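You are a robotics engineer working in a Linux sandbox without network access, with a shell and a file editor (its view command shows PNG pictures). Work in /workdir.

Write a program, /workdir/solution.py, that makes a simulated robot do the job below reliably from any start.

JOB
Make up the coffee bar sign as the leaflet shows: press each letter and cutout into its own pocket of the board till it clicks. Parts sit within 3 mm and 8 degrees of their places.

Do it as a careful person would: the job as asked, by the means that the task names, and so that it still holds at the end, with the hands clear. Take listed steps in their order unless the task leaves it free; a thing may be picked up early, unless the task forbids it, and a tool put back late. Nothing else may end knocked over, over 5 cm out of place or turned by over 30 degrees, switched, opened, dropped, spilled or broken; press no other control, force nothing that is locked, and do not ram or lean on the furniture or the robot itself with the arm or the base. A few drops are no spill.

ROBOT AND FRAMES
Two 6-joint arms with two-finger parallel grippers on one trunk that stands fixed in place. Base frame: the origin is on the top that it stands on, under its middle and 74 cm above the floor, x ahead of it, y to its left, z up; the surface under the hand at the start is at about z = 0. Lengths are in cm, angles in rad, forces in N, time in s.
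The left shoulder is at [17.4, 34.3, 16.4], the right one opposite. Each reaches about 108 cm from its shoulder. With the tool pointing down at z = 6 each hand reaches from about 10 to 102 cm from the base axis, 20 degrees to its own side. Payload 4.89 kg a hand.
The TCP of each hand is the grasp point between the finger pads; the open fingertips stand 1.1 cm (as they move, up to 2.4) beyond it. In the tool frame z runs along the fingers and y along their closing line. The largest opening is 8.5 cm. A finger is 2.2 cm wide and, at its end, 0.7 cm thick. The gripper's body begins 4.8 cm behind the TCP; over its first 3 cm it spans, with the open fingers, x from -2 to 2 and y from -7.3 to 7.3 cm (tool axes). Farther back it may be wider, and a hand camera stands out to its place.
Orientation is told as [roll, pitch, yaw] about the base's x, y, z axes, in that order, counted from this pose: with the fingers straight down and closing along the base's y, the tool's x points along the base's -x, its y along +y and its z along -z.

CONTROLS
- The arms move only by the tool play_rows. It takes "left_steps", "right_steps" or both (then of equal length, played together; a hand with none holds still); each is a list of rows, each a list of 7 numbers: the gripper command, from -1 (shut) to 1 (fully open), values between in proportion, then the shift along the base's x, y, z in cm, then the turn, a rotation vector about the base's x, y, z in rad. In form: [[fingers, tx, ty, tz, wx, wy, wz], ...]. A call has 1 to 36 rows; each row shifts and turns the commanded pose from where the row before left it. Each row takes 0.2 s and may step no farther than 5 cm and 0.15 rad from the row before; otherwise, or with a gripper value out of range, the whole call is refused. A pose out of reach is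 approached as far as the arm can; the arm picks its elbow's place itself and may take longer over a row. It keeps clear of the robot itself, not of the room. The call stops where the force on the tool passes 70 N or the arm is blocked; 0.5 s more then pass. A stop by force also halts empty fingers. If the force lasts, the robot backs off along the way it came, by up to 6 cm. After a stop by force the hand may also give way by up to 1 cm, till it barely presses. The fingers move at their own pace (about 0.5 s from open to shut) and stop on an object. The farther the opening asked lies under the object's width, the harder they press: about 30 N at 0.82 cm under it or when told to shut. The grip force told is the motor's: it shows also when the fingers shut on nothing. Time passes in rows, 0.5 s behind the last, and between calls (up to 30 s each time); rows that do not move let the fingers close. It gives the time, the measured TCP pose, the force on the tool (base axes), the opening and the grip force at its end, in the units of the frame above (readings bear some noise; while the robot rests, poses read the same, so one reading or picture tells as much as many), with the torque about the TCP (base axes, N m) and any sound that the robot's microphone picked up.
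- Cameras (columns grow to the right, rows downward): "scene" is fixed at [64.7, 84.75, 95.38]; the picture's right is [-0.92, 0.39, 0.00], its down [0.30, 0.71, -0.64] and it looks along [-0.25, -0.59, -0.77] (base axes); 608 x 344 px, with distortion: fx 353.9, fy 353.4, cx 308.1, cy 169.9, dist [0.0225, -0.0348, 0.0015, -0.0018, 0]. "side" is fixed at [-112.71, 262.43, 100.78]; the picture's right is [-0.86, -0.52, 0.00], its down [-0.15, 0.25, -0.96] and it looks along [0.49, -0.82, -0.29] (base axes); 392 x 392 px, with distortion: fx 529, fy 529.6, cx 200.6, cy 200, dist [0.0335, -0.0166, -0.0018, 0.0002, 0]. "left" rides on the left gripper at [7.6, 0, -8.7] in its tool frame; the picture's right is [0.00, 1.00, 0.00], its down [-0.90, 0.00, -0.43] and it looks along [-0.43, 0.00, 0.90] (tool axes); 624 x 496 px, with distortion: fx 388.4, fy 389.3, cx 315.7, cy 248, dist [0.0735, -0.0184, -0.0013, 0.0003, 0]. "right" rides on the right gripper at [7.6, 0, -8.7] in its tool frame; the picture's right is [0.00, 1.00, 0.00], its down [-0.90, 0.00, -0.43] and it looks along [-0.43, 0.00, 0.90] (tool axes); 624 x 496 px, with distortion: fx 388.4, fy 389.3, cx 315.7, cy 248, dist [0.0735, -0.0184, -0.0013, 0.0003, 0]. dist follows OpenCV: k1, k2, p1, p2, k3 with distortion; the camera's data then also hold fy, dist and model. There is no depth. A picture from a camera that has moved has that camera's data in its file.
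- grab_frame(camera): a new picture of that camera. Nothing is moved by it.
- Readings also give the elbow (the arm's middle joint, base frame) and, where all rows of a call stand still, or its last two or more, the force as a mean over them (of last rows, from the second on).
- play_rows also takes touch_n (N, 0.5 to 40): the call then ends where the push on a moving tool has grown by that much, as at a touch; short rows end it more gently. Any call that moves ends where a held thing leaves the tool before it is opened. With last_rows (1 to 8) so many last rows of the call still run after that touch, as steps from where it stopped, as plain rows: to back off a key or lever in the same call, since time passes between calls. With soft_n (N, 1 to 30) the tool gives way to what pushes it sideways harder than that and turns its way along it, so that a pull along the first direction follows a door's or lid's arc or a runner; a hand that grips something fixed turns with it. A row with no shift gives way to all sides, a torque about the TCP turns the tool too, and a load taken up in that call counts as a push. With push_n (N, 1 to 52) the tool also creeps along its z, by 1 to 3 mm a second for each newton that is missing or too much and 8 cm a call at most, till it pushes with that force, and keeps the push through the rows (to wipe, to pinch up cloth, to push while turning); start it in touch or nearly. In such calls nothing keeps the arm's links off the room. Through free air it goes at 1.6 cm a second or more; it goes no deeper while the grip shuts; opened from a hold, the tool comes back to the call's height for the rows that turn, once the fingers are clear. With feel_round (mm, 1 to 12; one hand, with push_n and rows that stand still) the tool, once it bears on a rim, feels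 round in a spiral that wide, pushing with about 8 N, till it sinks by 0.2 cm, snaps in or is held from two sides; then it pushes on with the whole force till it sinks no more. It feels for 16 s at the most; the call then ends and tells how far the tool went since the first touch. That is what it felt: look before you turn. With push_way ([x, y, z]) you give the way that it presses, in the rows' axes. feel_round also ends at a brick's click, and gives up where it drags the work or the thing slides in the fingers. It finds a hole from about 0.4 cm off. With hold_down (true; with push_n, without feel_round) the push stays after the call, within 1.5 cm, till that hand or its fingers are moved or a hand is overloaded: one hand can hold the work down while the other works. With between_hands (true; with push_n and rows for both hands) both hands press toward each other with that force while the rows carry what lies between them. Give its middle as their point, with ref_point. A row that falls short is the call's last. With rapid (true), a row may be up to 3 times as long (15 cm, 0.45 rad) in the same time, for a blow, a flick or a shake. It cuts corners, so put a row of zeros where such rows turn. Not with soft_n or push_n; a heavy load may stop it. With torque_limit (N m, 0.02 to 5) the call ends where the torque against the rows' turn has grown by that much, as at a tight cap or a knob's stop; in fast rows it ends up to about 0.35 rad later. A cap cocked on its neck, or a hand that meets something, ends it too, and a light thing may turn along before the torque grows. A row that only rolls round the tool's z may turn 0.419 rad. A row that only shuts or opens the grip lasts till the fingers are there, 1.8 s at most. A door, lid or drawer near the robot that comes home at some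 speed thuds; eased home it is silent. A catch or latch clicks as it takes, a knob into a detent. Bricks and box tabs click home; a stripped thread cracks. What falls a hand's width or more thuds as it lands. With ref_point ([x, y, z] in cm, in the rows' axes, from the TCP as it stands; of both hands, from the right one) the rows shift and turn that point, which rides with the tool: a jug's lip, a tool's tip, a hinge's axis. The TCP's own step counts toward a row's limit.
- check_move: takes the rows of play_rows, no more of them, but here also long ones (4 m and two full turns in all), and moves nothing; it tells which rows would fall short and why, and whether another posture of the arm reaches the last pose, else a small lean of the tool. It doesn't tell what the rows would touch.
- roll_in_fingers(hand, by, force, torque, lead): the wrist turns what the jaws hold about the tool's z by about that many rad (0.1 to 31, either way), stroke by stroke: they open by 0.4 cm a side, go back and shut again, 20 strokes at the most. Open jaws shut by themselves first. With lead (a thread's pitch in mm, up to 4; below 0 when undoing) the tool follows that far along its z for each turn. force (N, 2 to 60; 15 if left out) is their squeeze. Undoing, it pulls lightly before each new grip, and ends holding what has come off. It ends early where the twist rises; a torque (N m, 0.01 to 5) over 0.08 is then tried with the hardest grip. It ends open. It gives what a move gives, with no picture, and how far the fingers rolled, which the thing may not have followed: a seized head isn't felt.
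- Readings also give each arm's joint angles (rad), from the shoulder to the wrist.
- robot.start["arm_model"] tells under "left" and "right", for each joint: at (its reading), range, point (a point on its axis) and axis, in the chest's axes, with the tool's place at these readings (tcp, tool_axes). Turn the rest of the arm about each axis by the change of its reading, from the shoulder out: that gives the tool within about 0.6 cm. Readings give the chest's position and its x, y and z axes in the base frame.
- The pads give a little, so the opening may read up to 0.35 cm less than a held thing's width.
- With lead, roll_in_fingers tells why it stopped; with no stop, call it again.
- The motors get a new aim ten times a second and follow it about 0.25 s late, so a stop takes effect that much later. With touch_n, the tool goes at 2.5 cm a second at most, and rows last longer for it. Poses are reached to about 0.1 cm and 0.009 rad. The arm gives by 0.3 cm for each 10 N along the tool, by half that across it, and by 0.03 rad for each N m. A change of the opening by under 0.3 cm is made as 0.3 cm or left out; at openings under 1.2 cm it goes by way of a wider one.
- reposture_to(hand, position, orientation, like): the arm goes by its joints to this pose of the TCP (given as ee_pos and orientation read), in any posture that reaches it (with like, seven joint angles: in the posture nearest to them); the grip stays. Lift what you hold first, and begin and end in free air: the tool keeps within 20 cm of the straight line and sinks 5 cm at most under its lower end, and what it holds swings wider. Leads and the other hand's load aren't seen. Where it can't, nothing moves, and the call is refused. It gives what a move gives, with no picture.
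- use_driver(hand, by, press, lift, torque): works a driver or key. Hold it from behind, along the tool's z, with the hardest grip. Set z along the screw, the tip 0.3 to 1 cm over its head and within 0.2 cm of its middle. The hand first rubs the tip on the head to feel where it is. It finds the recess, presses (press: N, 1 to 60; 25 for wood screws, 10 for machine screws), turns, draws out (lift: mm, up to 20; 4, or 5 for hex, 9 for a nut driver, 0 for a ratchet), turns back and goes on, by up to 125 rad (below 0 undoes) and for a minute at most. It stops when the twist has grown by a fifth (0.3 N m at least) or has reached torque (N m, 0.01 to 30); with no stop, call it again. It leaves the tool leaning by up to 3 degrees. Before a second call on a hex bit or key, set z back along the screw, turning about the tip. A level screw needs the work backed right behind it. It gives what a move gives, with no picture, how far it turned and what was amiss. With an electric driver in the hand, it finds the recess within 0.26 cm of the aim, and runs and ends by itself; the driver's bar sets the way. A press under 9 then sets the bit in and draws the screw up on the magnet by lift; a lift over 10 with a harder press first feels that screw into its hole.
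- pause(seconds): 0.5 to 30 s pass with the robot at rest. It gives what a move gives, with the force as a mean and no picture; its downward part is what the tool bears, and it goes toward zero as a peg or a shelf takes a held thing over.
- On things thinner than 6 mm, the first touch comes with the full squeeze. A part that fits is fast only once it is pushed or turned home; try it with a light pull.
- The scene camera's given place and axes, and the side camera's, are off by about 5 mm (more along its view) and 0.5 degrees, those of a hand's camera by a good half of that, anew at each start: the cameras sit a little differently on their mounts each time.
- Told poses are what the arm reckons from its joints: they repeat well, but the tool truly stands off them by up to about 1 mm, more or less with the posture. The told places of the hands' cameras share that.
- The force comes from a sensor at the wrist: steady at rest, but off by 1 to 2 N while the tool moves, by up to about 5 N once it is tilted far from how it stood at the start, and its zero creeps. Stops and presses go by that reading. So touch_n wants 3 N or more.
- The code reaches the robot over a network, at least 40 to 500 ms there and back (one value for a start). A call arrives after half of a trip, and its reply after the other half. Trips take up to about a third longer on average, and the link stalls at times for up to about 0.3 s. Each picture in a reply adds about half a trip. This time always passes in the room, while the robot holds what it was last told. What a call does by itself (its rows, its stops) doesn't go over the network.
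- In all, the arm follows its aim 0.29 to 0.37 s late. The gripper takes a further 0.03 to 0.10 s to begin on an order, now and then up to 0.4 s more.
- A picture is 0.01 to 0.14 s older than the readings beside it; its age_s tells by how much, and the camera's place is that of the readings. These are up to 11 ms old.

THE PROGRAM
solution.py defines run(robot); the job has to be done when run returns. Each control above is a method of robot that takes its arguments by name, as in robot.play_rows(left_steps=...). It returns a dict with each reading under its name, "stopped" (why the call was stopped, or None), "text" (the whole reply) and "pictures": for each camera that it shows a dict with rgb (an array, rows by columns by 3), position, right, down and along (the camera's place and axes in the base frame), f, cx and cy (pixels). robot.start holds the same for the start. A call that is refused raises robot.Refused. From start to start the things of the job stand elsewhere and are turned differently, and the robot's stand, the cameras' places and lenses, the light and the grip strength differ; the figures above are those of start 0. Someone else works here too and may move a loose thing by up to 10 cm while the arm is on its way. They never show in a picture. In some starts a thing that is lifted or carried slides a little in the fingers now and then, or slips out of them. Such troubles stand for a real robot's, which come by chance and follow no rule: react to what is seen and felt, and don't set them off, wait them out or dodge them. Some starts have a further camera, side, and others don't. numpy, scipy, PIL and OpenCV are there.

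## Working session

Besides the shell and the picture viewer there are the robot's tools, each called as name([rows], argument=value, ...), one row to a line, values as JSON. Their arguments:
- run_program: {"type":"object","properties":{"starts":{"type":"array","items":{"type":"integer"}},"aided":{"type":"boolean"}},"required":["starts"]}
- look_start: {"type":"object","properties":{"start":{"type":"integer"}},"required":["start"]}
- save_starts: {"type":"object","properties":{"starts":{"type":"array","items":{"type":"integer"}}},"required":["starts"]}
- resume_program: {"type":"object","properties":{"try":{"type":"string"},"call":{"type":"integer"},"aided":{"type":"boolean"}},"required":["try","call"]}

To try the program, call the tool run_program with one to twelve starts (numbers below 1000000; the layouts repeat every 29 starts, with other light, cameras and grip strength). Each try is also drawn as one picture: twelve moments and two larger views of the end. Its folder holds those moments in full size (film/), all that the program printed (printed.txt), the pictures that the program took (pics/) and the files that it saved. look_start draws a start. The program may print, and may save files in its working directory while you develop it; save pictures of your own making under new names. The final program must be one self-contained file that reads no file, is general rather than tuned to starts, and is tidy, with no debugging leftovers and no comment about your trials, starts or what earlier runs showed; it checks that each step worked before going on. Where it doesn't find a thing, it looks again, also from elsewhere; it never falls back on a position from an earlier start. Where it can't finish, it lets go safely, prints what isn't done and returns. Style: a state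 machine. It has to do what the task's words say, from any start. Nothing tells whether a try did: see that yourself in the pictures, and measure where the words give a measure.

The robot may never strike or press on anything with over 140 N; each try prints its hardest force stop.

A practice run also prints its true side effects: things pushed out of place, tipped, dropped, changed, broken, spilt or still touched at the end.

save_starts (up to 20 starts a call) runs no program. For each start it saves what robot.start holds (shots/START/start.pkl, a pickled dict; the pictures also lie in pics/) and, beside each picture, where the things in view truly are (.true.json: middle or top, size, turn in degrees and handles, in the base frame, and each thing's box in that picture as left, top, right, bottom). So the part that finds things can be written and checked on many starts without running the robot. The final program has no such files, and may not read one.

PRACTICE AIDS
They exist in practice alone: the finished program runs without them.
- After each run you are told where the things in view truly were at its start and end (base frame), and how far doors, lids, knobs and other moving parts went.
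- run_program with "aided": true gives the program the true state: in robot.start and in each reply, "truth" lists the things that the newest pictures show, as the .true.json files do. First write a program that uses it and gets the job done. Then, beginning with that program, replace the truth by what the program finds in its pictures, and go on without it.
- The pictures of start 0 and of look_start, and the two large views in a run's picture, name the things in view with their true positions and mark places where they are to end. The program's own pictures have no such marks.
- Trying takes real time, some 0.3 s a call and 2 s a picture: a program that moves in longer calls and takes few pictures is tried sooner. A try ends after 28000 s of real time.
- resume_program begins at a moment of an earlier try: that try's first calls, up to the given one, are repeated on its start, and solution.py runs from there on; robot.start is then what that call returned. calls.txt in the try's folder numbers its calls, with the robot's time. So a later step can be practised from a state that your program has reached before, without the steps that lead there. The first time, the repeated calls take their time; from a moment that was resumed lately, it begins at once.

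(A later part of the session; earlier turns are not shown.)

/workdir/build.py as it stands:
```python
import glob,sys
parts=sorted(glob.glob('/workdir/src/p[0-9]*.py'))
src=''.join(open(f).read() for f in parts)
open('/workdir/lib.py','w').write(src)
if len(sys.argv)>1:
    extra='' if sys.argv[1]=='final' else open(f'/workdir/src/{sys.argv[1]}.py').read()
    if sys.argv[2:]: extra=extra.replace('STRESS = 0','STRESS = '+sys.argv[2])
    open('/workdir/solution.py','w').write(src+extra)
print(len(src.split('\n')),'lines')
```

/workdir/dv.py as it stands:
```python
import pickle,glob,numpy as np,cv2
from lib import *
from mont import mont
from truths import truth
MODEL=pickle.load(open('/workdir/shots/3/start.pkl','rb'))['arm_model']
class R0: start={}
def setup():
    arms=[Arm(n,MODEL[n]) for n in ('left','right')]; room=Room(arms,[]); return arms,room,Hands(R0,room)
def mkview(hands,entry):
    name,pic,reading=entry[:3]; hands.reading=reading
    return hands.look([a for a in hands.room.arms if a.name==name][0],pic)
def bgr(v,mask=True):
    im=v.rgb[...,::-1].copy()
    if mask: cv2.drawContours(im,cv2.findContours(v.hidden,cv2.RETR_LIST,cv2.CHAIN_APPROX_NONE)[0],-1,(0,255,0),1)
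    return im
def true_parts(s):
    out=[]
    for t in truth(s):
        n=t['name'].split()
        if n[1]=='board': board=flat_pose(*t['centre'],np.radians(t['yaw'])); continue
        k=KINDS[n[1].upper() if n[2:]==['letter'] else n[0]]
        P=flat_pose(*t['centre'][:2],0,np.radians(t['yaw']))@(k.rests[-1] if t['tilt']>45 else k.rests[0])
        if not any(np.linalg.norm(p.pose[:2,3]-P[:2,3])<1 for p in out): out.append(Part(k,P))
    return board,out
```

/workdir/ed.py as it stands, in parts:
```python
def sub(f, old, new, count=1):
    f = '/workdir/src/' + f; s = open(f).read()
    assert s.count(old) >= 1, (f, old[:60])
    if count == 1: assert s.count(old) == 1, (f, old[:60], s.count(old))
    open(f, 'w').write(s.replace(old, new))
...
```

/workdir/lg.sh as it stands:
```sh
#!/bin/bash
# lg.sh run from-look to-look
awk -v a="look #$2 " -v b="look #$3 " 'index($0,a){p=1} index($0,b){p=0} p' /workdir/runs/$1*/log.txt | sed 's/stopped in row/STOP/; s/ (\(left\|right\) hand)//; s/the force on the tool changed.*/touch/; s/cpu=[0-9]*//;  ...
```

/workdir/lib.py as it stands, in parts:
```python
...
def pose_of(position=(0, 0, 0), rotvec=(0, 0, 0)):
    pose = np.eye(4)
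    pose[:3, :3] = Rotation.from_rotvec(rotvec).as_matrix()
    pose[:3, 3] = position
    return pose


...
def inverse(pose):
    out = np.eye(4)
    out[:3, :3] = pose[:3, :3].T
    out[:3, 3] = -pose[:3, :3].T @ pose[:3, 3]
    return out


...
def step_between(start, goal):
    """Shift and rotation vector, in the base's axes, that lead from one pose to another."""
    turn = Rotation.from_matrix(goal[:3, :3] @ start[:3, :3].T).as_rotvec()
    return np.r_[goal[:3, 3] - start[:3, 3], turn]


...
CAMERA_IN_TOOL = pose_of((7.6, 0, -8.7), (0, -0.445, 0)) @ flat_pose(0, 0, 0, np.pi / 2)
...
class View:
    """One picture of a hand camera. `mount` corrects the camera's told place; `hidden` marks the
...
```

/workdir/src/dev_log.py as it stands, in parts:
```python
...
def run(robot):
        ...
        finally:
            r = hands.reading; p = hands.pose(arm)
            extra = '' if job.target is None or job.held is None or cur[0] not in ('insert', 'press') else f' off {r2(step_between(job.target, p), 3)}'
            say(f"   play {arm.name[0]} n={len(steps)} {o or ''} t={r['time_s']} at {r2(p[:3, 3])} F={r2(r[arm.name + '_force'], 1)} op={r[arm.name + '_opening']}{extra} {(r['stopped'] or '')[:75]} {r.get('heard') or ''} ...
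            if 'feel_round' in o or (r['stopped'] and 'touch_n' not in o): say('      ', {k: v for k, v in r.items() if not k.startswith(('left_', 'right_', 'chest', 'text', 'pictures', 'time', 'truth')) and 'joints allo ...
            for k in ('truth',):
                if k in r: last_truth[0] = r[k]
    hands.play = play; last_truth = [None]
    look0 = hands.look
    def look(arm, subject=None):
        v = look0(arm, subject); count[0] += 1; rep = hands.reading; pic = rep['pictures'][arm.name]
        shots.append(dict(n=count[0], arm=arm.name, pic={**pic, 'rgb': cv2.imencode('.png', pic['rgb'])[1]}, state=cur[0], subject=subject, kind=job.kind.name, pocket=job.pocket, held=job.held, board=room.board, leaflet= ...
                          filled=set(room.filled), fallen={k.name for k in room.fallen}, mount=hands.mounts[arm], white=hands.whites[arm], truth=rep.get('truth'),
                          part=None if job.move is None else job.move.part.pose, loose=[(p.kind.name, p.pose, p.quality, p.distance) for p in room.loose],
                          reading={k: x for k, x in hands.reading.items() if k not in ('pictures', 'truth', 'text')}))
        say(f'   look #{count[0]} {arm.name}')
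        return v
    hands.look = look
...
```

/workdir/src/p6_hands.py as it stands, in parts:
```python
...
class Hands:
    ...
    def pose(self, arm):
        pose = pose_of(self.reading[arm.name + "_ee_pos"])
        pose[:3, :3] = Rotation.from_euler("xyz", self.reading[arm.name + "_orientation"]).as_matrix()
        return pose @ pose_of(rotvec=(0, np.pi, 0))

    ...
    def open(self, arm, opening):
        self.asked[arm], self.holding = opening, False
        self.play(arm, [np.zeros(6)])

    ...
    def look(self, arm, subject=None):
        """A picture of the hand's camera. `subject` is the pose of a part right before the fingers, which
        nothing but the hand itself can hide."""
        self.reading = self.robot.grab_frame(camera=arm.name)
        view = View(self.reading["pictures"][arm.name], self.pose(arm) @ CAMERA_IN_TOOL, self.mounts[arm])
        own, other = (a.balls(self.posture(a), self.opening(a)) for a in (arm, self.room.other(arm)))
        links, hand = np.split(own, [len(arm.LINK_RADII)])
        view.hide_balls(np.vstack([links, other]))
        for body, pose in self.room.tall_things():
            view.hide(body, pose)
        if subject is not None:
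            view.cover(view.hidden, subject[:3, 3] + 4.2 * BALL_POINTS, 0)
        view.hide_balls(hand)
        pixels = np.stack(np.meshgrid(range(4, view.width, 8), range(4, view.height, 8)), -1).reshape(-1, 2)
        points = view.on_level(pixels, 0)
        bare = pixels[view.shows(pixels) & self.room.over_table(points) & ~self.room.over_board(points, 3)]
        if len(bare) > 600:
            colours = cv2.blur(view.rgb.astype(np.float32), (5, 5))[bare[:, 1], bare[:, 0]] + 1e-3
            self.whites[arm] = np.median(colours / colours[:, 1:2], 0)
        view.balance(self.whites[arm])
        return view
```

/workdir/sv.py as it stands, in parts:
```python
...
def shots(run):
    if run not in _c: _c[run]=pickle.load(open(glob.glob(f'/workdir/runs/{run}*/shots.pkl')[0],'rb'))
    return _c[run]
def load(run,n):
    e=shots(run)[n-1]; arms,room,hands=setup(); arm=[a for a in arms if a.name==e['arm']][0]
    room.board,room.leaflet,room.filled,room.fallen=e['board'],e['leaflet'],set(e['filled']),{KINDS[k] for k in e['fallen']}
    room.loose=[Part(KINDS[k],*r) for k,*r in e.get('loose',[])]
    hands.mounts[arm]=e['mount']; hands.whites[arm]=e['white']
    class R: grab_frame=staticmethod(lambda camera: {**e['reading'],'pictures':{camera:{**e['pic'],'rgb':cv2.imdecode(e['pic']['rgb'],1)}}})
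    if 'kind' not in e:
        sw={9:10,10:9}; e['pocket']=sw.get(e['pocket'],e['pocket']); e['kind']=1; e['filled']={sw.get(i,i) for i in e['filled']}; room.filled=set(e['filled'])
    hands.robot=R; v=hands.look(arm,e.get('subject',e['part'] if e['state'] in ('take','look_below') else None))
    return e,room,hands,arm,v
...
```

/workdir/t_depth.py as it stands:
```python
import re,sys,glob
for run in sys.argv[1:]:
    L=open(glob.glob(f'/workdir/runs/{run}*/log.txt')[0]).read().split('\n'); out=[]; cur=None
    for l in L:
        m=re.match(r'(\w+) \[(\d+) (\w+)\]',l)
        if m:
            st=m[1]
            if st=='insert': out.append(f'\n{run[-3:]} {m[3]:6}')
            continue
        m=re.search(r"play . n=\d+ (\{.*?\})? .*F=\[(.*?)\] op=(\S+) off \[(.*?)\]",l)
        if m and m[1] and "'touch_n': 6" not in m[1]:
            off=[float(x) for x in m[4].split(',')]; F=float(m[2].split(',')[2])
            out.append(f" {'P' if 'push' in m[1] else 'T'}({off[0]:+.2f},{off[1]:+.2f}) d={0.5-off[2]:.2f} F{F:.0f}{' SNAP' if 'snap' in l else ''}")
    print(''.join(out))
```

```bash
cd /workdir && python - <<'E'
from ed import *
sub('p6_hands.py','''        self.reading = self.robot.grab_frame(camera=arm.name)
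        view = View(self.reading["pictures"][arm.name], self.pose(arm) @ CAMERA_IN_TOOL, self.mounts[arm])
''','''        picture = self.robot.grab_frame(camera=arm.name)["pictures"][arm.name]
        view = View(picture, self.pose(arm) @ CAMERA_IN_TOOL, self.mounts[arm])
''')
sub('dev_log.py','''        v = look0(arm, subject); count[0] += 1; rep = hands.reading; pic = rep['pictures'][arm.name]
''','''        v = look0(arm, subject); count[0] += 1; rep = grabbed[0]; pic = rep['pictures'][arm.name]
''')
sub('dev_log.py','''    look0 = hands.look
''','''    look0 = hands.look; grabbed = [None]
    class Spy:
        def __getattr__(self, n): return getattr(robot, n)
        def grab_frame(self, **k): grabbed[0] = robot.grab_frame(**k); return grabbed[0]
    hands.robot = Spy()
''')
s=open('/workdir/sv.py').read()
s=s.replace("hands.robot=R; v=","hands.robot=R; hands.reading=e['reading']; v=")
open('/workdir/sv.py','w').write(s)
E
python build.py && python - <<'E'
from sv import *
import collections
for run in ('016_start127','016_start126'):
    D=collections.defaultdict(list); S=shots(run); arms,room,hands=setup()
    for i,e in enumerate(S):
        hands.reading=e['reading']; arm=[a for a in arms if a.name==e['arm']][0]; p=e['pic']
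        T=pose_of(p['position']); T[:3,:3]=Rotation.from_matrix(np.c_[p['right'],p['down'],p['along']]).as_matrix()
        tool=hands.pose(arm); d=step_between(tool@CAMERA_IN_TOOL,T)
        st=e['state']+('2' if e['state']=='take' and S[i-1]['state']=='take' else '')
        D[e['arm'],st].append(np.r_[d[:3],d[3:]*100, d[:3]@tool[:3,:3]])
    for k in sorted(D): a=np.array(D[k]); print(run[-3:],k,len(a),a.mean(0).round(3),a.std(0).round(3))
E
```

```text
2156 lines
127 ('left', 'align') 13 [ 0.092 -0.037 -0.118 -0.006  0.079  0.039 -0.037 -0.017  0.114] [0.027 0.017 0.018 0.117 0.107 0.076 0.079 0.063 0.021]
127 ('left', 'calibrate') 3 [ 0.087 -0.021 -0.103 -0.049  0.045  0.086  0.029  0.002  0.103] [0.036 0.019 0.008 0.078 0.015 0.148 0.067 0.067 0.008]
127 ('left', 'inspect') 2 [ 0.093 -0.004 -0.111 -0.067  0.122 -0.044  0.049  0.028  0.111] [0.054 0.008 0.029 0.008 0.032 0.057 0.089 0.025 0.029]
127 ('left', 'locate') 10 [ 0.108 -0.038 -0.119 -0.022  0.042  0.057  0.076 -0.048  0.106] [0.021 0.03  0.009 0.094 0.095 0.09  0.059 0.075 0.018]
127 ('left', 'look_below') 18 [ 0.093 -0.03  -0.105  0.006  0.033  0.062  0.032  0.001  0.098] [0.031 0.033 0.029 0.125 0.124 0.097 0.072 0.078 0.042]
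127 ('left', 'release') 2 [ 0.105 -0.033 -0.131  0.166  0.084  0.034  0.028  0.017  0.117] [0.017 0.028 0.006 0.017 0.074 0.021 0.067 0.106 0.001]
127 ('left', 'survey') 1 [ 0.071 -0.026 -0.095 -0.099  0.16   0.112 -0.096 -0.051  0.054] [0. 0. 0. 0. 0. 0. 0. 0. 0.]
127 ('left', 'take') 17 [ 0.095 -0.028 -0.105  0.004  0.017  0.058  0.031  0.016  0.098] [0.023 0.029 0.014 0.058 0.059 0.068 0.07  0.077 0.025]
127 ('left', 'take2') 17 [ 0.088 -0.022 -0.107  0.011  0.006  0.051  0.038  0.012  0.099] [0.024 0.031 0.017 0.05  0.043 0.057 0.067 0.07  0.027]
127 ('right', 'align') 4 [ 0.029 -0.009 -0.074  0.012  0.027  0.044  0.02   0.005  0.074] [0.041 0.012 0.011 0.054 0.097 0.05  0.046 0.014 0.011]
127 ('right', 'calibrate') 3 [ 0.056 -0.027 -0.078  0.038  0.081  0.041  0.042  0.011  0.079] [0.011 0.048 0.013 0.071 0.032 0.117 0.062 0.021 0.013]
127 ('right', 'look_below') 5 [ 0.053  0.007 -0.048 -0.153  0.016  0.004  0.036  0.009  0.044] [0.02  0.022 0.039 0.113 0.076 0.026 0.055 0.017 0.031]
127 ('right', 'survey') 2 [ 0.017 -0.04  -0.091  0.076 -0.001 -0.046  0.02  -0.041  0.083] [0.013 0.008 0.022 0.125 0.175 0.003 0.043 0.004 0.018]
127 ('right', 'take') 5 [ 0.056 -0.014 -0.067 -0.012 -0.011 -0.008  0.055  0.002  0.062] [0.029 0.034 0.027 0.02  0.042 0.062 0.046 0.031 0.02 ]
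127 ('right', 'take2') 5 [ 0.058 -0.011 -0.053  0.022  0.024 -0.003  0.047 -0.006  0.051] [0.02  0.033 0.014 0.039 0.079 0.049 0.04  0.036 0.015]
126 ('left', 'align') 4 [-0.126  0.044 -0.131 -0.046  0.051  0.019  0.119  0.055  0.131] [0.01  0.016 0.01  0.045 0.075 0.105 0.014 0.029 0.01 ]
126 ('left', 'calibrate') 3 [-0.125  0.056 -0.119 -0.128 -0.045 -0.12   0.022  0.038  0.119] [0.014 0.032 0.016 0.047 0.077 0.047 0.064 0.117 0.016]
126 ('left', 'inspect') 2 [-0.125  0.05  -0.121 -0.027 -0.002  0.021  0.078 -0.014  0.121] [0.003 0.033 0.003 0.054 0.082 0.014 0.005 0.113 0.004]
126 ('left', 'locate') 20 [-0.119  0.053 -0.146 -0.061  0.009 -0.03   0.071 -0.012  0.135] [0.022 0.031 0.026 0.075 0.071 0.1   0.092 0.086 0.035]
126 ('left', 'look_below') 8 [-0.122  0.019 -0.128 -0.055  0.039 -0.058  0.051  0.082  0.126] [0.019 0.029 0.02  0.127 0.082 0.108 0.07  0.05  0.023]
126 ('left', 'survey') 3 [-0.161  0.012 -0.135  0.054 -0.032 -0.06   0.133  0.048  0.126] [0.027 0.02  0.008 0.102 0.14  0.132 0.048 0.081 0.03 ]
126 ('left', 'take') 6 [-0.125  0.021 -0.126 -0.008  0.013  0.001  0.039  0.084  0.123] [0.02  0.027 0.026 0.028 0.056 0.045 0.07  0.064 0.032]
126 ('left', 'take2') 5 [-0.123  0.024 -0.129 -0.016  0.066 -0.045  0.042  0.081  0.125] [0.017 0.026 0.031 0.041 0.049 0.051 0.069 0.063 0.037]
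126 ('right', 'align') 14 [-0.064  0.016 -0.076 -0.051  0.046 -0.024  0.047  0.004  0.077] [0.036 0.04  0.016 0.066 0.095 0.06  0.057 0.039 0.017]
126 ('right', 'calibrate') 3 [-0.038  0.001 -0.072  0.044  0.004 -0.059  0.025 -0.003  0.071] [0.016 0.038 0.01  0.066 0.056 0.158 0.041 0.029 0.01 ]
126 ('right', 'locate') 17 [-0.049  0.008 -0.083 -0.052  0.004 -0.049  0.027  0.012  0.087] [0.027 0.026 0.032 0.128 0.102 0.087 0.028 0.044 0.027]
126 ('right', 'look_below') 62 [-0.06   0.006 -0.1    0.03   0.04  -0.033  0.049  0.05   0.092] [0.024 0.023 0.027 0.123 0.099 0.09  0.024 0.032 0.021]
126 ('right', 'release') 2 [-0.06  -0.015 -0.08   0.009 -0.002 -0.041  0.02   0.004  0.079] [0.004 0.021 0.008 0.036 0.034 0.039 0.018 0.06  0.008]
126 ('right', 'survey') 4 [-0.092 -0.002 -0.065 -0.014  0.109 -0.088  0.058  0.013  0.099] [0.028 0.042 0.013 0.129 0.113 0.14  0.027 0.036 0.013]
126 ('right', 'take') 62 [-0.059  0.008 -0.082 -0.093 -0.008 -0.014  0.035  0.044  0.08 ] [0.021 0.02  0.018 0.07  0.062 0.07  0.026 0.03  0.016]
126 ('right', 'take2') 17 [-0.063  0.002 -0.079 -0.061  0.012 -0.025  0.045  0.02   0.079] [0.031 0.022 0.019 0.065 0.067 0.065 0.041 0.037 0.015]
```

```bash
cd /workdir && python - <<'E'
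from sv import *
for run in ('016_start127','016_start126'):
    S=shots(run); arms,room,hands=setup(); A=[];B=[]
    def both(e):
        hands.reading=e['reading']; arm=[a for a in arms if a.name==e['arm']][0]; p=e['pic']
        T=pose_of(p['position']); T[:3,:3]=Rotation.from_matrix(np.c_[p['right'],p['down'],p['along']]).as_matrix()
        return hands.pose(arm), T@inverse(CAMERA_IN_TOOL)
    for a,b in zip(S,S[1:]):
        if a['state']==b['state']=='take':
            (t0,c0),(t1,c1)=both(a),both(b); A.append(step_between(t0,t1)); B.append(step_between(c0,c1))
    print(run,'reading',np.std(A,0).round(4),'camera',np.std(B,0).round(4))
    print(S[10]['pic'].keys(), S[10]['pic']['position'], S[10]['pic']['along'],S[10]['reading']['left_ee_pos'], S[10]['reading']['left_orientation'], S[10]['reading']['left_joint angles'])
E
```

```text
016_start127 reading [0.0083 0.0056 0.0162 0.0019 0.0036 0.004 ] camera [0.0149 0.0122 0.0219 0.002  0.0037 0.004 ]
dict_keys(['position', 'right', 'down', 'along', 'f', 'cx', 'cy', 'fy', 'dist', 'model', 'age_s', 'rgb']) [36.47 -6.71 18.68] [ 0.282   0.3251 -0.9026] [41.43, -0.98, 10.08] [0.009, 0.0, 0.841] [0.639, 0.293, 0.0, 1.895, 2.18, 1.573, 1.48]
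016_start126 reading [0.0071 0.0062 0.0097 0.0025 0.004  0.0033] camera [0.0086 0.008  0.0114 0.0024 0.0034 0.0032]
dict_keys(['position', 'right', 'down', 'along', 'f', 'cx', 'cy', 'fy', 'dist', 'model', 'age_s', 'rgb']) [39.78 35.38 18.6 ] [ 0.3294 -0.2754 -0.9031] [45.78, 30.5, 10.02] [-0.01, 0.0, -0.677] [-0.052, -0.03, 0.0, 2.278, 2.243, 1.564, -0.73]
```

```bash
cd /workdir && python build.py dev_log
```

```text
2156 lines
```

run_program(starts=[145,156])

```text
start 145: the program ran to its end; ended at 747 s after 482 calls; force stops 0; side effects: none; picture: runs/019_start145/film.png
truly, at the start (base frame, cm): sign board middle [34.6, 18.8, 0.9], turned -83.0 degrees; cream c letter middle [15.9, 50.8, 1.0], turned -8.0 degrees; cream o letter middle [31.5, -9.8, 1.0], turned 111.0 degrees; cream f letter middle [33.6, -24.5, 1.0], turned -135.0 degrees; cream f letter middle [52.4, 52.4, 1.0], turned 144.0 degrees; cream e letter middle [27.2, 42.8, 1.0], turned 17.0 degrees; cream e letter middle [34.5, 57.8, 1.0], turned -4.0 degrees; yellow b letter middle [50.6, -10.5, 1.0], turned -167.0 degrees; yellow a letter middle [16.7, -5.9, 1.0], turned 107.0 degrees; yellow r letter middle [20.3, -17.2, 1.0], turned -151.0 degrees; cup cutout middle [26.9, 53.6, 1.0], turned -119.0 degrees; saucer cutout middle [60.3, 36.5, 0.6], turned 143.0 degrees; steam cutout middle [41.5, -28.3, 1.0], turned 156.0 degrees; steam cutout middle [41.5, -14.4, 1.0], turned 156.0 degrees; steam cutout middle [54.0, 38.6, 1.0], turned -56.0 degrees; bean cutout middle [54.5, 28.1, 1.0], turned -18.0 degrees
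truly, at the end (base frame, cm): sign board middle [34.8, 18.7, 0.9], turned -83.0 degrees; cream c letter middle [40.5, 31.0, 2.3], turned -83.0 degrees; cream o letter middle [41.1, 26.4, 2.3], turned 98.0 degrees; cream f letter middle [41.7, 21.9, 2.3], turned -83.0 degrees; cream f letter middle [42.2, 17.3, 2.3], turned -83.0 degrees; cream e letter middle [43.3, 8.2, 2.3], turned -83.0 degrees; cream e letter middle [42.8, 12.7, 2.3], turned -83.0 degrees; yellow b letter middle [33.0, 30.1, 2.3], turned -83.0 degrees; yellow a letter middle [33.6, 25.5, 2.3], turned -83.0 degrees; yellow r letter middle [34.1, 21.0, 2.3], turned -83.0 degrees; cup cutout middle [30.1, 9.3, 2.3], turned -83.0 degrees; saucer cutout middle [26.8, 9.5, 2.3], turned -83.0 degrees; steam cutout middle [36.1, 7.9, 2.3], turned 97.0 degrees; steam cutout middle [35.8, 10.6, 2.3], turned 97.0 degrees; steam cutout middle [35.5, 13.3, 2.3], turned -83.0 degrees; bean cutout middle [27.1, 21.8, 2.3], turned -83.0 degrees
t=415 #60 saucer: the part did not click
t=563 #80 cup: the part has turned in the fingers
16 of 16 parts are seated.
robot time 746.6 pictures 106 cpu 43

start 156: the program ran to its end; ended at 1008 s after 648 calls; force stops 0; side effects: none; picture: runs/019_start156/film.png
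truly, at the start (base frame, cm): sign board middle [22.0, 16.8, 0.9], turned 180.0 degrees; cream c letter middle [35.4, 61.3, 1.0], turned -28.0 degrees; cream o letter middle [41.2, -0.8, 1.0], turned 48.0 degrees; cream f letter middle [48.6, -12.2, 1.0], turned 135.0 degrees; cream f letter middle [12.7, 56.2, 1.0], turned -12.0 degrees; cream e letter middle [30.6, 52.5, 1.0], turned -101.0 degrees; cream e letter middle [21.5, 38.1, 1.0], turned -154.0 degrees; yellow b letter middle [34.4, -11.6, 1.0], turned -93.0 degrees; yellow a letter middle [28.9, -25.7, 1.0], turned 66.0 degrees; yellow r letter middle [17.4, -1.1, 1.0], turned -160.0 degrees; cup cutout middle [42.9, 43.3, 1.0], turned -91.0 degrees; saucer cutout middle [39.8, 34.2, 0.6], turned -124.0 degrees; steam cutout middle [8.8, -6.2, 1.0], turned -84.0 degrees; steam cutout middle [26.1, 0.7, 1.0], turned -61.0 degrees; steam cutout middle [21.6, 71.2, 1.0], turned -30.0 degrees; bean cutout middle [47.3, 68.4, 1.0], turned -72.0 degrees
truly, at the end (base frame, cm): sign board middle [22.1, 16.7, 0.9], turned 180.0 degrees; cream c letter middle [33.6, 9.4, 2.3], turned 180.0 degrees; cream o letter middle [29.0, 9.5, 2.3], turned 0.0 degrees; cream f letter middle [24.4, 9.5, 2.3], turned 180.0 degrees; cream f letter middle [19.8, 9.5, 2.3], turned 180.0 degrees; cream e letter middle [15.2, 9.5, 2.3], turned 179.0 degrees; cream e letter middle [10.6, 9.6, 2.3], turned 180.0 degrees; yellow b letter middle [33.6, 17.0, 2.3], turned 179.0 degrees; yellow a letter middle [29.0, 17.1, 2.3], turned 180.0 degrees; yellow r letter middle [24.4, 17.1, 2.3], turned 180.0 degrees; cup cutout middle [13.3, 22.5, 2.3], turned 179.0 degrees; saucer cutout middle [13.9, 25.8, 2.3], turned 179.0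 degrees; steam cutout middle [16.6, 16.7, 2.3], turned 0.0 degrees; steam cutout middle [22.9, 1.1, 0.7], turned -116.0 degrees; steam cutout middle [13.9, 16.7, 2.3], turned -1.0 degrees; bean cutout middle [26.1, 24.0, 2.3], turned -179.0 degrees
t=557 #87 steam: the part slipped from the fingers
t=579 #91 steam: the part slipped from the fingers
t=640 #101 steam: the part slipped from the fingers
t=656 #104 steam: the part slipped from the fingers
t=672 #107 steam: the part slipped from the fingers
t=692 #111 steam: the part slipped from the fingers
t=707 #115 steam: the part slipped from the fingers
t=721 #118 steam: the part slipped from the fingers
t=772 #126 steam: the part slipped from the fingers
t=787 #129 steam: the part slipped from the fingers
t=845 #139 steam: the part slipped from the fingers
t=860 #142 steam: the part slipped from the fingers
t=875 #145 steam: the part slipped from the fingers
t=890 #148 steam: the part slipped from the fingers
t=907 #152 steam: the part slipped from the fingers
t=922 #155 steam: the part slipped from the fingers
t=937 #158 steam: the part slipped from the fingers
Not done: the steam of pocket 14; the part slipped from the fingers.
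15 of 16 parts are seated.
robot time 1007.7 pictures 168 cpu 90
```

```bash
cd /workdir && python t_depth.py 019_start145 019_start156; echo; ./lg.sh 019_start156 84 108 190
```

```text
145 C      T(-0.02,+0.00) d=0.46 F1 P(-0.02,+0.03) d=0.56 F21 SNAP
145 O      T(+0.05,+0.07) d=0.18 F1 P(+0.04,+0.07) d=0.21 F9 T(+0.01,-0.14) d=0.09 F1 T(-0.07,+0.09) d=0.46 F1 P(-0.03,+0.12) d=0.58 F21 SNAP
145 F      T(+0.03,+0.01) d=0.31 F0 P(+0.00,+0.00) d=0.50 F20 SNAP
145 F      T(-0.02,-0.05) d=0.40 F2 P(-0.02,-0.04) d=0.53 F24 SNAP
145 E      T(+0.01,-0.06) d=0.40 F2 P(+0.01,-0.06) d=0.54 F22 SNAP
145 E      T(-0.01,+0.08) d=0.41 F1 P(-0.02,+0.04) d=0.55 F22 SNAP
145 B      T(-0.01,+0.03) d=0.43 F1 P(+0.01,+0.06) d=0.59 F22 SNAP
145 A      T(+0.03,-0.06) d=0.24 F-1 P(+0.05,-0.02) d=0.50 F7 P(+0.03,-0.06) d=0.61 F22 SNAP
145 R      T(+0.03,+0.01) d=0.11 F0 P(+0.04,-0.01) d=0.40 F7 P(+0.02,+0.03) d=0.55 F23 SNAP
145 saucer T(+0.04,+0.03) d=0.55 F1 P(+0.05,+0.01) d=0.55 F24
145 saucer T(-0.04,+0.06) d=0.40 F1 P(-0.03,+0.04) d=0.51 F23 SNAP
145 cup    T(+0.02,+0.00) d=0.43 F0 P(+0.04,-0.03) d=0.58 F21 SNAP
145 steam  T(+0.03,+0.04) d=0.46 F-0 P(+0.01,+0.04) d=0.59 F22 SNAP
145 steam  T(+0.04,-0.09) d=0.04 F0 T(-0.05,+0.12) d=0.03 F1 T(+0.04,-0.12) d=0.01 F0 T(+0.12,-0.01) d=0.12 F1 P(+0.10,-0.01) d=0.39 F0 P(+0.06,-0.04) d=0.52 F23 SNAP
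145 steam  T(+0.03,-0.04) d=0.34 F0 P(+0.01,-0.02) d=0.45 F22 SNAP
145 bean   T(+0.06,-0.02) d=0.37 F0 P(+0.04,+0.01) d=0.53 F22 SNAP
145 bean   T(+0.02,-0.05) d=0.41 F-0 P(-0.01,-0.02) d=0.53 F22 SNAP

156 C      T(-0.02,+0.01) d=0.41 F1 P(-0.04,-0.02) d=0.55 F23 SNAP
156 O      T(-0.02,+0.01) d=0.12 F0 P(-0.03,+0.01) d=0.13 F8 T(+0.14,+0.06) d=-0.02 F-0 T(-0.10,-0.06) d=0.38 F1 P(-0.07,-0.02) d=0.55 F20 SNAP
156 F      T(+0.01,-0.04) d=0.37 F0 P(+0.01,-0.02) d=0.61 F20 SNAP
156 F      T(+0.01,+0.01) d=0.30 F0 P(+0.00,+0.03) d=0.60 F20 SNAP
156 E      T(-0.01,-0.00) d=0.36 F0 P(-0.01,-0.01) d=0.54 F22 SNAP
156 E      T(+0.04,+0.02) d=0.12 F2 P(-0.00,+0.01) d=0.40 F7 P(-0.02,+0.01) d=0.52 F22 SNAP
156 B      T(+0.00,-0.04) d=0.22 F0 P(+0.06,+0.04) d=0.49 F8 P(+0.04,+0.01) d=0.59 F22 SNAP
156 A      T(+0.02,-0.00) d=0.27 F1 P(+0.06,+0.05) d=0.48 F8 P(+0.07,+0.05) d=0.61 F21 SNAP
156 R      T(+0.01,-0.03) d=0.07 F1 T(-0.12,+0.00) d=0.08 F2 T(+0.10,+0.04) d=0.44 F2 P(+0.10,+0.04) d=0.62 F20 SNAP
156 saucer T(+0.01,-0.04) d=0.36 F2 P(+0.03,-0.09) d=0.85 F16 SNAP
156 cup    T(+0.04,+0.01) d=0.46 F1 P(+0.05,-0.05) d=0.70 F20 SNAP
156 steam  T(+0.06,-0.03) d=0.41 F1 P(+0.12,+0.01) d=0.92 F18 SNAP
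156 steam  T(-0.00,+0.02) d=0.40 F1 P(+0.07,+0.02) d=0.82 F17 SNAP
156 bean   T(+0.05,-0.03) d=0.19 F0 P(+0.03,-0.02) d=0.40 F9 P(+0.03,+0.01) d=0.59 F20 SNAP
156 bean   T(+0.05,-0.01) d=0.43 F1 P(+0.06,+0.02) d=0.65 F21 SNAP

   look #84 left
      fit_held [-0.008,0.019,0.003,-0.002,-0.006,-0.002]
      fit_board [-0.018,0.028,-0.004,-0.0,-0.0,-0.001] 0.84 126
insert [10 cup] 
   play l n=5 {'touch_n': 6} t=532.7 at [13.21,21.44,5.79] F=[-0.6,1.0,-0.5] op=5.68 off [-0.006,-0.04,1.348,-0.003,0.003,-0.004]  
   play l n=13 {'touch_n': 4} t=536.0 at [13.26,21.49,4.48] F=[-0.6,0.9,1.0] op=5.68 off [0.044,0.01,0.038,-0.003,0.001,-0.005] STOP 13: touch
press [10 cup] 
   play l n=6 {'push_n': 22.0,'push_way': [0,0,-1]} t=538.0 at [13.27,21.43,4.24] F=[-4.8,5.2,19.5] op=5.68 off [0.054,-0.05,-0.202,0.006,-0.003,-0.0]  snap
   play l n=1  t=539.0 at [13.26,21.45,4.24] F=[-1.8,1.7,6.7] op=5.68 off [0.044,-0.03,-0.202,0.002,-0.005,-0.001]  
   play l n=1  t=540.0 at [13.26,21.45,4.25] F=[-0.5,-0.1,-0.6] op=5.68 off [0.044,-0.03,-0.192,-0.001,-0.004,-0.002]  
release [10 cup] 
   play l n=1  t=541.2 at [13.26,21.45,4.24] F=[-0.2,0.2,-0.2] op=6.59  
   play l n=2  t=542.4 at [13.2,21.45,6.36] F=[-0.6,1.0,-0.2] op=6.59  
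choose [10 cup] 
approach [11 steam] 
   play l n=7  t=545.0 at [26.13,0.73,10.21] F=[0.0,0.3,-0.7] op=5.4  
look_below [11 steam] 
   look #85 left
      note_parts steam:0.85@[26.1,0.7] bean:0.46@[12.2,-10.9]
approach [11 steam] 
take [11 steam]  w=3.6 op=5.4 pocket=11 tilt=0
   play l n=15 {'touch_n': 6} t=549.5 at [26.17,0.67,3.25] F=[-0.6,-0.3,-0.1] op=5.4  
   look #86 left
      near fit [0.03,-0.048,-0.023,-0.003,-0.002,0.004] 0.83 54
   play l n=1  t=550.9 at [26.15,0.65,3.24] F=[-0.3,0.1,0.1] op=3.64  
   look #87 left
      near fit [0.012,0.02,-0.007,-0.002,-0.002,-0.009] 0.79 47
carry [11 steam] 
   play l n=3  t=552.5 at [26.1,0.69,7.81] F=[-0.1,0.7,-0.4] op=3.64  
   play l n=9  t=554.2 at [21.64,9.67,7.71] F=[-1.1,-0.1,-0.2] op=2.28 STOP 5: the held thing left the tool; the commanded p 
       {'stopped': 'STOP 5: the held thing left the tool; the commanded pose is now the measured one','stopped in row 5 (left hand)': 'the held thing left the tool; the commanded pose is now
lost_hold [11 steam] 
   play l n=1  t=555.4 at [21.64,9.68,7.71] F=[-1.0,-0.2,0.1] op=4.2  
   play l n=2  t=556.6 at [21.65,9.69,10.73] F=[-0.4,0.0,-0.6] op=4.2  
!!! SETBACK steam the part slipped from the fingers
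choose [11 steam] 
approach [11 steam] 
locate [11 steam] 
   play l n=4  t=558.4 at [20.56,10.14,21.84] F=[-0.2,0.8,-0.4] op=8.53  
   look #88 left
      fit_board [0.03,0.006,-0.007,-0.0,0.002,0.001] 0.89 636
      note_parts steam:0.83@[8.8,-6.2] steam:0.84@[19.2,-4.7]z[-1.0,0.1,0.0,0.7] bean:0.69@[12.1,-10.8]
approach [11 steam] 
   play l n=23  t=565.0 at [21.7,70.95,10.21] F=[-0.8,0.4,-0.3] op=5.4  
look_below [11 steam] 
   look #89 left
      note_parts steam:0.69@[21.6,71.1]
approach [11 steam] 
take [11 steam]  w=3.6 op=5.4 pocket=11 tilt=0
   play l n=15 {'touch_n': 6} t=569.6 at [21.62,71.17,3.3] F=[-0.2,0.3,0.7] op=5.4  
   look #90 left
      near fit [-0.073,0.026,-0.027,0.001,0.001,-0.002] 0.80 52
   play l n=1  t=571.3 at [21.62,71.16,3.29] F=[-0.3,0.5,0.7] op=3.64  
   look #91 left
      near fit [-0.016,0.007,-0.013,0.001,-0.0,-0.001] 0.72 43
carry [11 steam] 
   play l n=3  t=572.9 at [21.62,71.14,7.76] F=[-0.2,0.1,-0.4] op=3.64  
   play l n=20  t=576.4 at [32.45,29.89,7.7] F=[0.3,0.6,-0.8] op=2.32 STOP 14: the held thing left the tool; the commanded  
       {'stopped': 'STOP 14: the held thing left the tool; the commanded pose is now the measured one','stopped in row 14 (left hand)': 'the held thing left the tool; the commanded pose is n
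lost_hold [11 steam] 
   play l n=1  t=577.6 at [32.45,29.88,7.7] F=[0.5,0.5,-0.6] op=4.2  
   play l n=2  t=578.9 at [32.48,29.89,10.69] F=[-0.5,0.0,-0.2] op=4.2  
!!! SETBACK steam the part slipped from the fingers
choose [11 steam] 
approach [11 steam] 
locate [11 steam] 
   play l n=4  t=580.5 at [31.64,29.11,21.92] F=[0.2,0.3,-1.0] op=8.53  
   look #92 left
      fit_board [0.013,0.04,-0.011,-0.0,0.0,0.001] 0.88 176
      note_parts steam:0.93@[42.3,34.6]z[-1.0,0.1,0.0,0.7]
approach [11 steam] 
   play l n=18  t=586.0 at [8.77,-6.82,10.13] F=[-0.2,0.7,0.5] op=5.45  
look_below [11 steam] 
   look #93 left
      note_parts steam:0.69@[19.3,-4.7]z[-1.0,0.1,0.0,0.7] steam:0.87@[8.9,-6.2] bean:0.77@[12.3,-10.8]
approach [11 steam] 
take [11 steam]  w=3.6 op=5.4 pocket=None tilt=15
   play l n=15 {'touch_n': 6} t=590.7 at [8.92,-6.83,3.19] F=[-0.5,0.7,0.3] op=5.45  
   look #94 left
      near fit [-0.005,0.006,-0.008,-0.001,-0.001,-0.005] 0.89 49
   play l n=1  t=592.1 at [8.91,-6.82,3.19] F=[-0.4,0.5,0.5] op=3.64  
   look #95 left
      near fit [0.008,0.011,-0.005,-0.002,-0.001,-0.011] 0.83 44
carry [11 steam] 
   play l n=3  t=593.8 at [8.91,-6.8,7.75] F=[-0.1,0.8,0.0] op=3.64  
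   play l n=7  t=596.0 at [33.27,-7.81,7.52] F=[-0.2,1.0,-0.1] op=3.64  
set_down [11 steam] 
   play l n=23 {'touch_n': 4} t=601.2 at [33.28,-7.83,3.16] F=[-0.5,0.5,0.0] op=3.64 STOP 23: touch
   play l n=1  t=602.4 at [33.28,-7.83,3.16] F=[-0.4,0.4,-0.5] op=4.52  
   play l n=2  t=603.6 at [33.27,-7.83,6.76] F=[-0.8,0.3,-0.1] op=4.52  
approach [11 steam] 
   play l n=3  t=605.4 at [32.97,-7.25,10.35] F=[-0.3,0.4,-0.6] op=5.45  
look_below [11 steam] 
   look #96 left
      note_parts steam:0.79@[19.2,-4.6]z[-1.0,0.1,0.0,0.7] steam:0.86@[33.0,-7.2]
approach [11 steam] 
take [11 steam]  w=3.6 op=5.4 pocket=11 tilt=0
   play l n=16 {'touch_n': 6} t=610.1 at [32.99,-7.28,3.17] F=[0.2,-0.1,-0.6] op=5.4  
   look #97 left
      near fit [0.03,-0.021,-0.025,-0.003,-0.001,-0.004] 0.84 54
   play l n=1  t=611.7 at [32.98,-7.28,3.19] F=[0.4,-0.3,0.5] op=3.64  
   look #98 left
      near fit [0.022,0.02,-0.018,-0.002,-0.002,-0.007] 0.75 44
carry [11 steam] 
   play l n=3  t=613.3 at [33.04,-7.28,7.7] F=[-0.3,0.9,-0.1] op=3.64  
   play l n=9  t=615.9 at [16.44,16.81,7.55] F=[-0.5,0.5,0.3] op=3.64  
align [11 steam] 
   look #99 left
      fit_held [-0.004,-0.006,-0.009,-0.002,-0.011,0.004]
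      fit_board [0.013,0.042,-0.004,-0.001,0.003,0.001] 0.88 294
insert [11 steam] 
   play l n=5 {'touch_n': 6} t=618.1 at [16.59,16.79,6.01] F=[-0.5,0.6,-0.2] op=3.64 off [0.017,0.001,1.495,-0.007,-0.002,-0.002]  
   play l n=15 {'touch_n': 4} t=621.5 at [16.63,16.76,4.61] F=[-0.3,0.0,0.7] op=3.64 off [0.057,-0.029,0.095,-0.007,-0.002,-0.002] STOP 14: touch
press [11 steam] 
   play l n=6 {'push_n': 22.0,'push_way': [0,0,-1]} t=623.5 at [16.69,16.8,4.1] F=[-2.2,7.3,18.0] op=3.64 off [0.117,0.011,-0.415,-0.001,-0.004,0.001]  snap
   play l n=1  t=624.5 at [16.69,16.8,4.1] F=[-0.7,1.1,3.9] op=3.64 off [0.117,0.011,-0.415,-0.003,-0.004,0.003]  
release [11 steam] 
   play l n=1  t=626.1 at [16.69,16.8,4.09] F=[-0.2,0.3,-0.1] op=4.44  
   play l n=2  t=627.3 at [16.59,16.81,6.56] F=[-0.4,0.8,-1.0] op=4.44  
choose [11 steam] 
approach [12 steam] 
   play l n=13  t=631.2 at [18.8,-6.4,9.73] F=[-0.9,1.8,0.7] op=5.45  
look_below [12 steam] 
   look #100 left
      note_parts steam:0.87@[19.3,-4.7]z[-1.0,0.1,0.0,0.7]
approach [12 steam] 
take [12 steam]  w=3.6 op=5.4 pocket=None tilt=45
   play l n=14 {'touch_n': 6} t=635.6 at [19.35,-6.39,2.84] F=[-0.5,1.4,0.5] op=5.4  
   look #101 left
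      near fit [0.022,0.016,-0.011,-0.0,0.0,-0.001] 0.81 52
   play l n=1  t=637.1 at [19.35,-6.39,2.83] F=[-1.2,1.5,0.3] op=2.32  
lost_hold [12 steam] 
   play l n=1  t=638.4 at [19.35,-6.39,2.83] F=[-1.2,1.6,0.4] op=4.2  
   play l n=2  t=639.6 at [19.22,-6.46,5.83] F=[-0.8,1.5,0.7] op=4.2  
!!! SETBACK steam the part slipped from the fingers
choose [12 steam] 
approach [12 steam] 
locate [12 steam] 
   play l n=1  t=640.6 at [19.21,-6.45,6.84] F=[-0.8,2.4,0.2] op=4.2  
   play l n=7  t=642.8 at [18.84,-3.61,21.85] F=[-0.4,0.1,-0.1] op=8.53  
   look #102 left
      fit_board [-0.001,-0.054,-0.008,0.0,0.0,0.004] 0.83 141
      note_parts steam:0.93@[18.7,-1.8]z[-1.0,0.1,0.0,0.7] bean:0.83@[12.1,-10.7]
approach [12 steam] 
   play l n=11  t=647.1 at [20.44,-2.4,9.8] F=[-2.9,1.0,-0.4] op=5.45  
look_below [12 steam] 
   look #103 left
      note_parts steam:0.88@[18.9,-1.8]z[-1.0,0.1,0.0,0.7] bean:0.78@[12.3,-10.8]
approach [12 steam] 
take [12 steam]  w=3.6 op=5.4 pocket=None tilt=45
   play l n=16 {'touch_n': 6} t=651.8 at [20.63,-1.99,2.86] F=[-2.5,0.8,-0.1] op=5.45  
   look #104 left
      near fit [-0.006,0.003,-0.022,-0.0,-0.0,-0.004] 0.86 56
   play l n=1  t=653.2 at [20.62,-2.0,2.85] F=[-2.3,1.0,-0.2] op=2.32  
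lost_hold [12 steam] 
   play l n=1  t=654.4 at [20.62,-2.0,2.84] F=[-2.3,1.0,-0.2] op=4.24  
   play l n=2  t=655.6 at [20.64,-2.21,5.86] F=[-2.9,1.3,-0.1] op=4.24  
!!! SETBACK steam the part slipped from the fingers
choose [12 steam] 
approach [12 steam] 
locate [12 steam] 
   play l n=1  t=656.6 at [20.63,-2.2,6.79] F=[-2.7,1.1,-0.4] op=4.24  
   play l n=9  t=659.2 at [18.08,-0.95,21.99] F=[-0.6,0.3,-0.1] op=8.53  
   look #105 left
      fit_board [0.039,-0.009,-0.008,0.0,0.001,0.001] 0.88 311
      note_parts steam:0.95@[17.4,-1.6]z[-1.0,0.1,0.0,0.7] bean:0.83@[12.1,-10.8]
approach [12 steam] 
   play l n=12  t=663.3 at [19.18,-1.31,9.76] F=[-2.2,0.0,-0.4] op=5.45  
look_below [12 steam] 
   look #106 left
      note_parts steam:0.91@[17.5,-1.6]z[-1.0,0.1,0.0,0.7] bean:0.80@[12.3,-10.8]
approach [12 steam] 
take [12 steam]  w=3.6 op=5.4 pocket=None tilt=45
   play l n=14 {'touch_n': 6} t=667.6 at [19.19,-0.93,2.7] F=[-3.0,0.4,-0.9] op=5.45  
   look #107 left
      near fit [-0.047,-0.002,-0.028,-0.0,-0.001,0.007] 0.83 54
   play l n=1  t=669.4 at [19.17,-0.93,2.69] F=[-2.8,-0.1,-0.3] op=2.32  
lost_hold [12 steam] 
   play l n=1  t=670.6 at [19.17,-0.93,2.69] F=[-2.8,-0.1,-0.3] op=4.24  
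   play l n=2  t=671.8 at [19.3,-1.05,5.73] F=[-2.5,0.3,-0.9] op=4.24  
!!! SETBACK steam the part slipped from the fingers
choose [12 steam] 
approach [12 steam] 
locate [12 steam] 
   play l n=1  t=672.8 at [19.26,-1.05,6.79] F=[-2.3,-0.2,-1.2] op=4.24  
   play l n=12  t=676.0 at [16.71,-0.85,21.93] F=[0.1,-0.1,-0.8] op=8.48  
```

```bash
cd /workdir && python sv.py 019_start156:101 104 107 100 102 103; ./lg.sh 019_start156 108 160 190 | grep -A7 "^take" | grep "^take\|op=2\|op=3\|near" | cut -c1-140
```

```text
101 steam 0.75 [19.3 -4.6  0.7] [-1.   0.1  0. ]
104 steam 0.8 [18.9 -1.8  0.7] [-1.   0.1  0. ]
104 bean 0.74 [ 12.3 -10.8   1. ] [0. 0. 1.]
107 steam 0.77 [17.5 -1.6  0.7] [-1.   0.1  0. ]
107 bean 0.72 [ 12.3 -10.8   1. ] [0. 0. 1.]
100 steam 0.87 [19.3 -4.7  0.7] [-1.   0.1  0. ]
102 steam 0.93 [18.8 -1.9  0.7] [-1.   0.1  0. ]
102 bean 0.83 [ 12.2 -10.8   1. ] [0. 0. 1.]
103 steam 0.88 [18.9 -1.8  0.7] [-1.   0.1  0. ]
103 bean 0.78 [ 12.3 -10.8   1. ] [0. 0. 1.]
take [12 steam]  w=3.6 op=5.4 pocket=None tilt=3
      near fit [0.064,-0.043,-0.021,0.001,0.001,0.001] 0.77 50
   play l n=1  t=688.5 at [42.45,34.64,3.07] F=[-2.8,-0.1,9.7] op=3.28  
      near fit [-0.171,0.006,-0.001,0.001,-0.001,-0.095] 0.62 31
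take [12 steam]  w=3.6 op=5.4 pocket=None tilt=35
      near fit [0.088,-0.072,0.012,0.003,-0.001,0.008] 0.75 49
   play l n=1  t=702.9 at [42.01,35.65,3.13] F=[-1.0,-0.3,6.4] op=3.23  
      near fit [-0.131,-0.11,0.001,0.0,-0.0,-0.001] 0.25 13
take [12 steam]  w=3.6 op=5.4 pocket=None tilt=45
      near fit [-0.092,-0.151,0.025,0.0,-0.001,0.02] 0.74 34
   play l n=1  t=718.8 at [46.13,33.33,2.82] F=[-1.5,-0.1,-1.4] op=2.32  
take [12 steam]  w=3.6 op=5.4 pocket=12 tilt=0
      near fit [0.011,-0.02,-0.023,-0.003,0.0,0.003] 0.81 53
   play l n=1  t=733.6 at [43.93,29.81,3.23] F=[0.2,-0.3,0.6] op=3.64  
      near fit [0.014,-0.005,-0.012,-0.002,-0.0,0.005] 0.73 43
take [13 steam]  w=3.6 op=5.4 pocket=None tilt=15
      near fit [-0.056,0.037,-0.022,-0.001,-0.002,0.013] 0.85 55
   play l n=1  t=770.1 at [6.02,-9.76,2.85] F=[-1.0,0.9,0.1] op=2.32  
take [13 steam]  w=3.6 op=5.4 pocket=None tilt=15
      near fit [-0.096,-0.007,-0.035,-0.0,-0.004,0.012] 0.87 56
   play l n=1  t=784.9 at [7.38,-11.58,2.85] F=[-1.0,0.5,0.6] op=2.32  
take [13 steam]  w=1.9 op=3.7 pocket=None tilt=15
   play l n=16 {'touch_n': 6} t=819.9 at [7.35,-11.53,2.89] F=[-0.1,-0.5,-0.3] op=3.72  
      near fit [-0.046,-0.176,0.0,0.0,0.0,0.01] 0.71 34
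      near fit [0.01,-0.001,0.001,0.0,0.0,0.011] 0.60 19
take [13 steam]  w=3.6 op=5.4 pocket=None tilt=35
      near fit [0.067,-0.133,-0.012,0.002,-0.002,0.002] 0.73 48
   play l n=1  t=842.7 at [23.65,-5.8,2.89] F=[-0.4,-1.0,-0.4] op=2.09 STOP 1: the held thing left the tool; the commanded p 
take [13 steam]  w=3.6 op=5.4 pocket=None tilt=35
      near fit [0.115,-0.135,0.0,0.003,-0.002,-0.008] 0.72 47
   play l n=1  t=857.5 at [22.9,-6.93,2.95] F=[0.0,0.2,-0.5] op=2.28  
take [13 steam]  w=3.6 op=5.4 pocket=None tilt=45
      near fit [0.023,0.015,-0.015,-0.0,0.0,0.007] 0.79 52
   play l n=1  t=872.4 at [29.59,-12.41,2.82] F=[-0.7,2.1,1.3] op=2.32  
take [13 steam]  w=3.6 op=5.4 pocket=None tilt=35
      near fit [0.114,-0.138,-0.013,0.002,-0.0,-0.009] 0.70 46
   play l n=1  t=887.5 at [21.31,-0.93,2.88] F=[0.4,-0.7,-0.7] op=2.32  
take [13 steam]  w=3.6 op=5.4 pocket=None tilt=35
      near fit [0.141,-0.113,-0.013,0.002,0.0,-0.029] 0.70 45
   play l n=1  t=903.0 at [21.7,-1.88,3.19] F=[0.1,0.3,8.3] op=3.21  
      near fit [0.06,0.031,0.002,0.001,-0.0,-0.014] 0.28 14
take [13 steam]  w=3.6 op=5.4 pocket=None tilt=45
      near fit [0.019,0.012,-0.018,-0.0,0.0,0.004] 0.78 51
   play l n=1  t=919.0 at [25.43,-7.98,2.73] F=[-0.6,1.8,1.4] op=2.09 STOP 1: the held thing left the tool; the commanded p 
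take [13 steam]  w=3.6 op=5.4 pocket=None tilt=45
      near fit [-0.005,0.02,-0.017,-0.001,0.0,0.003] 0.82 53
   play l n=1  t=934.4 at [24.16,-6.2,2.79] F=[-1.5,1.8,0.7] op=2.32  
take [14 bean]  w=2.5 op=4.3 pocket=14 tilt=0
```

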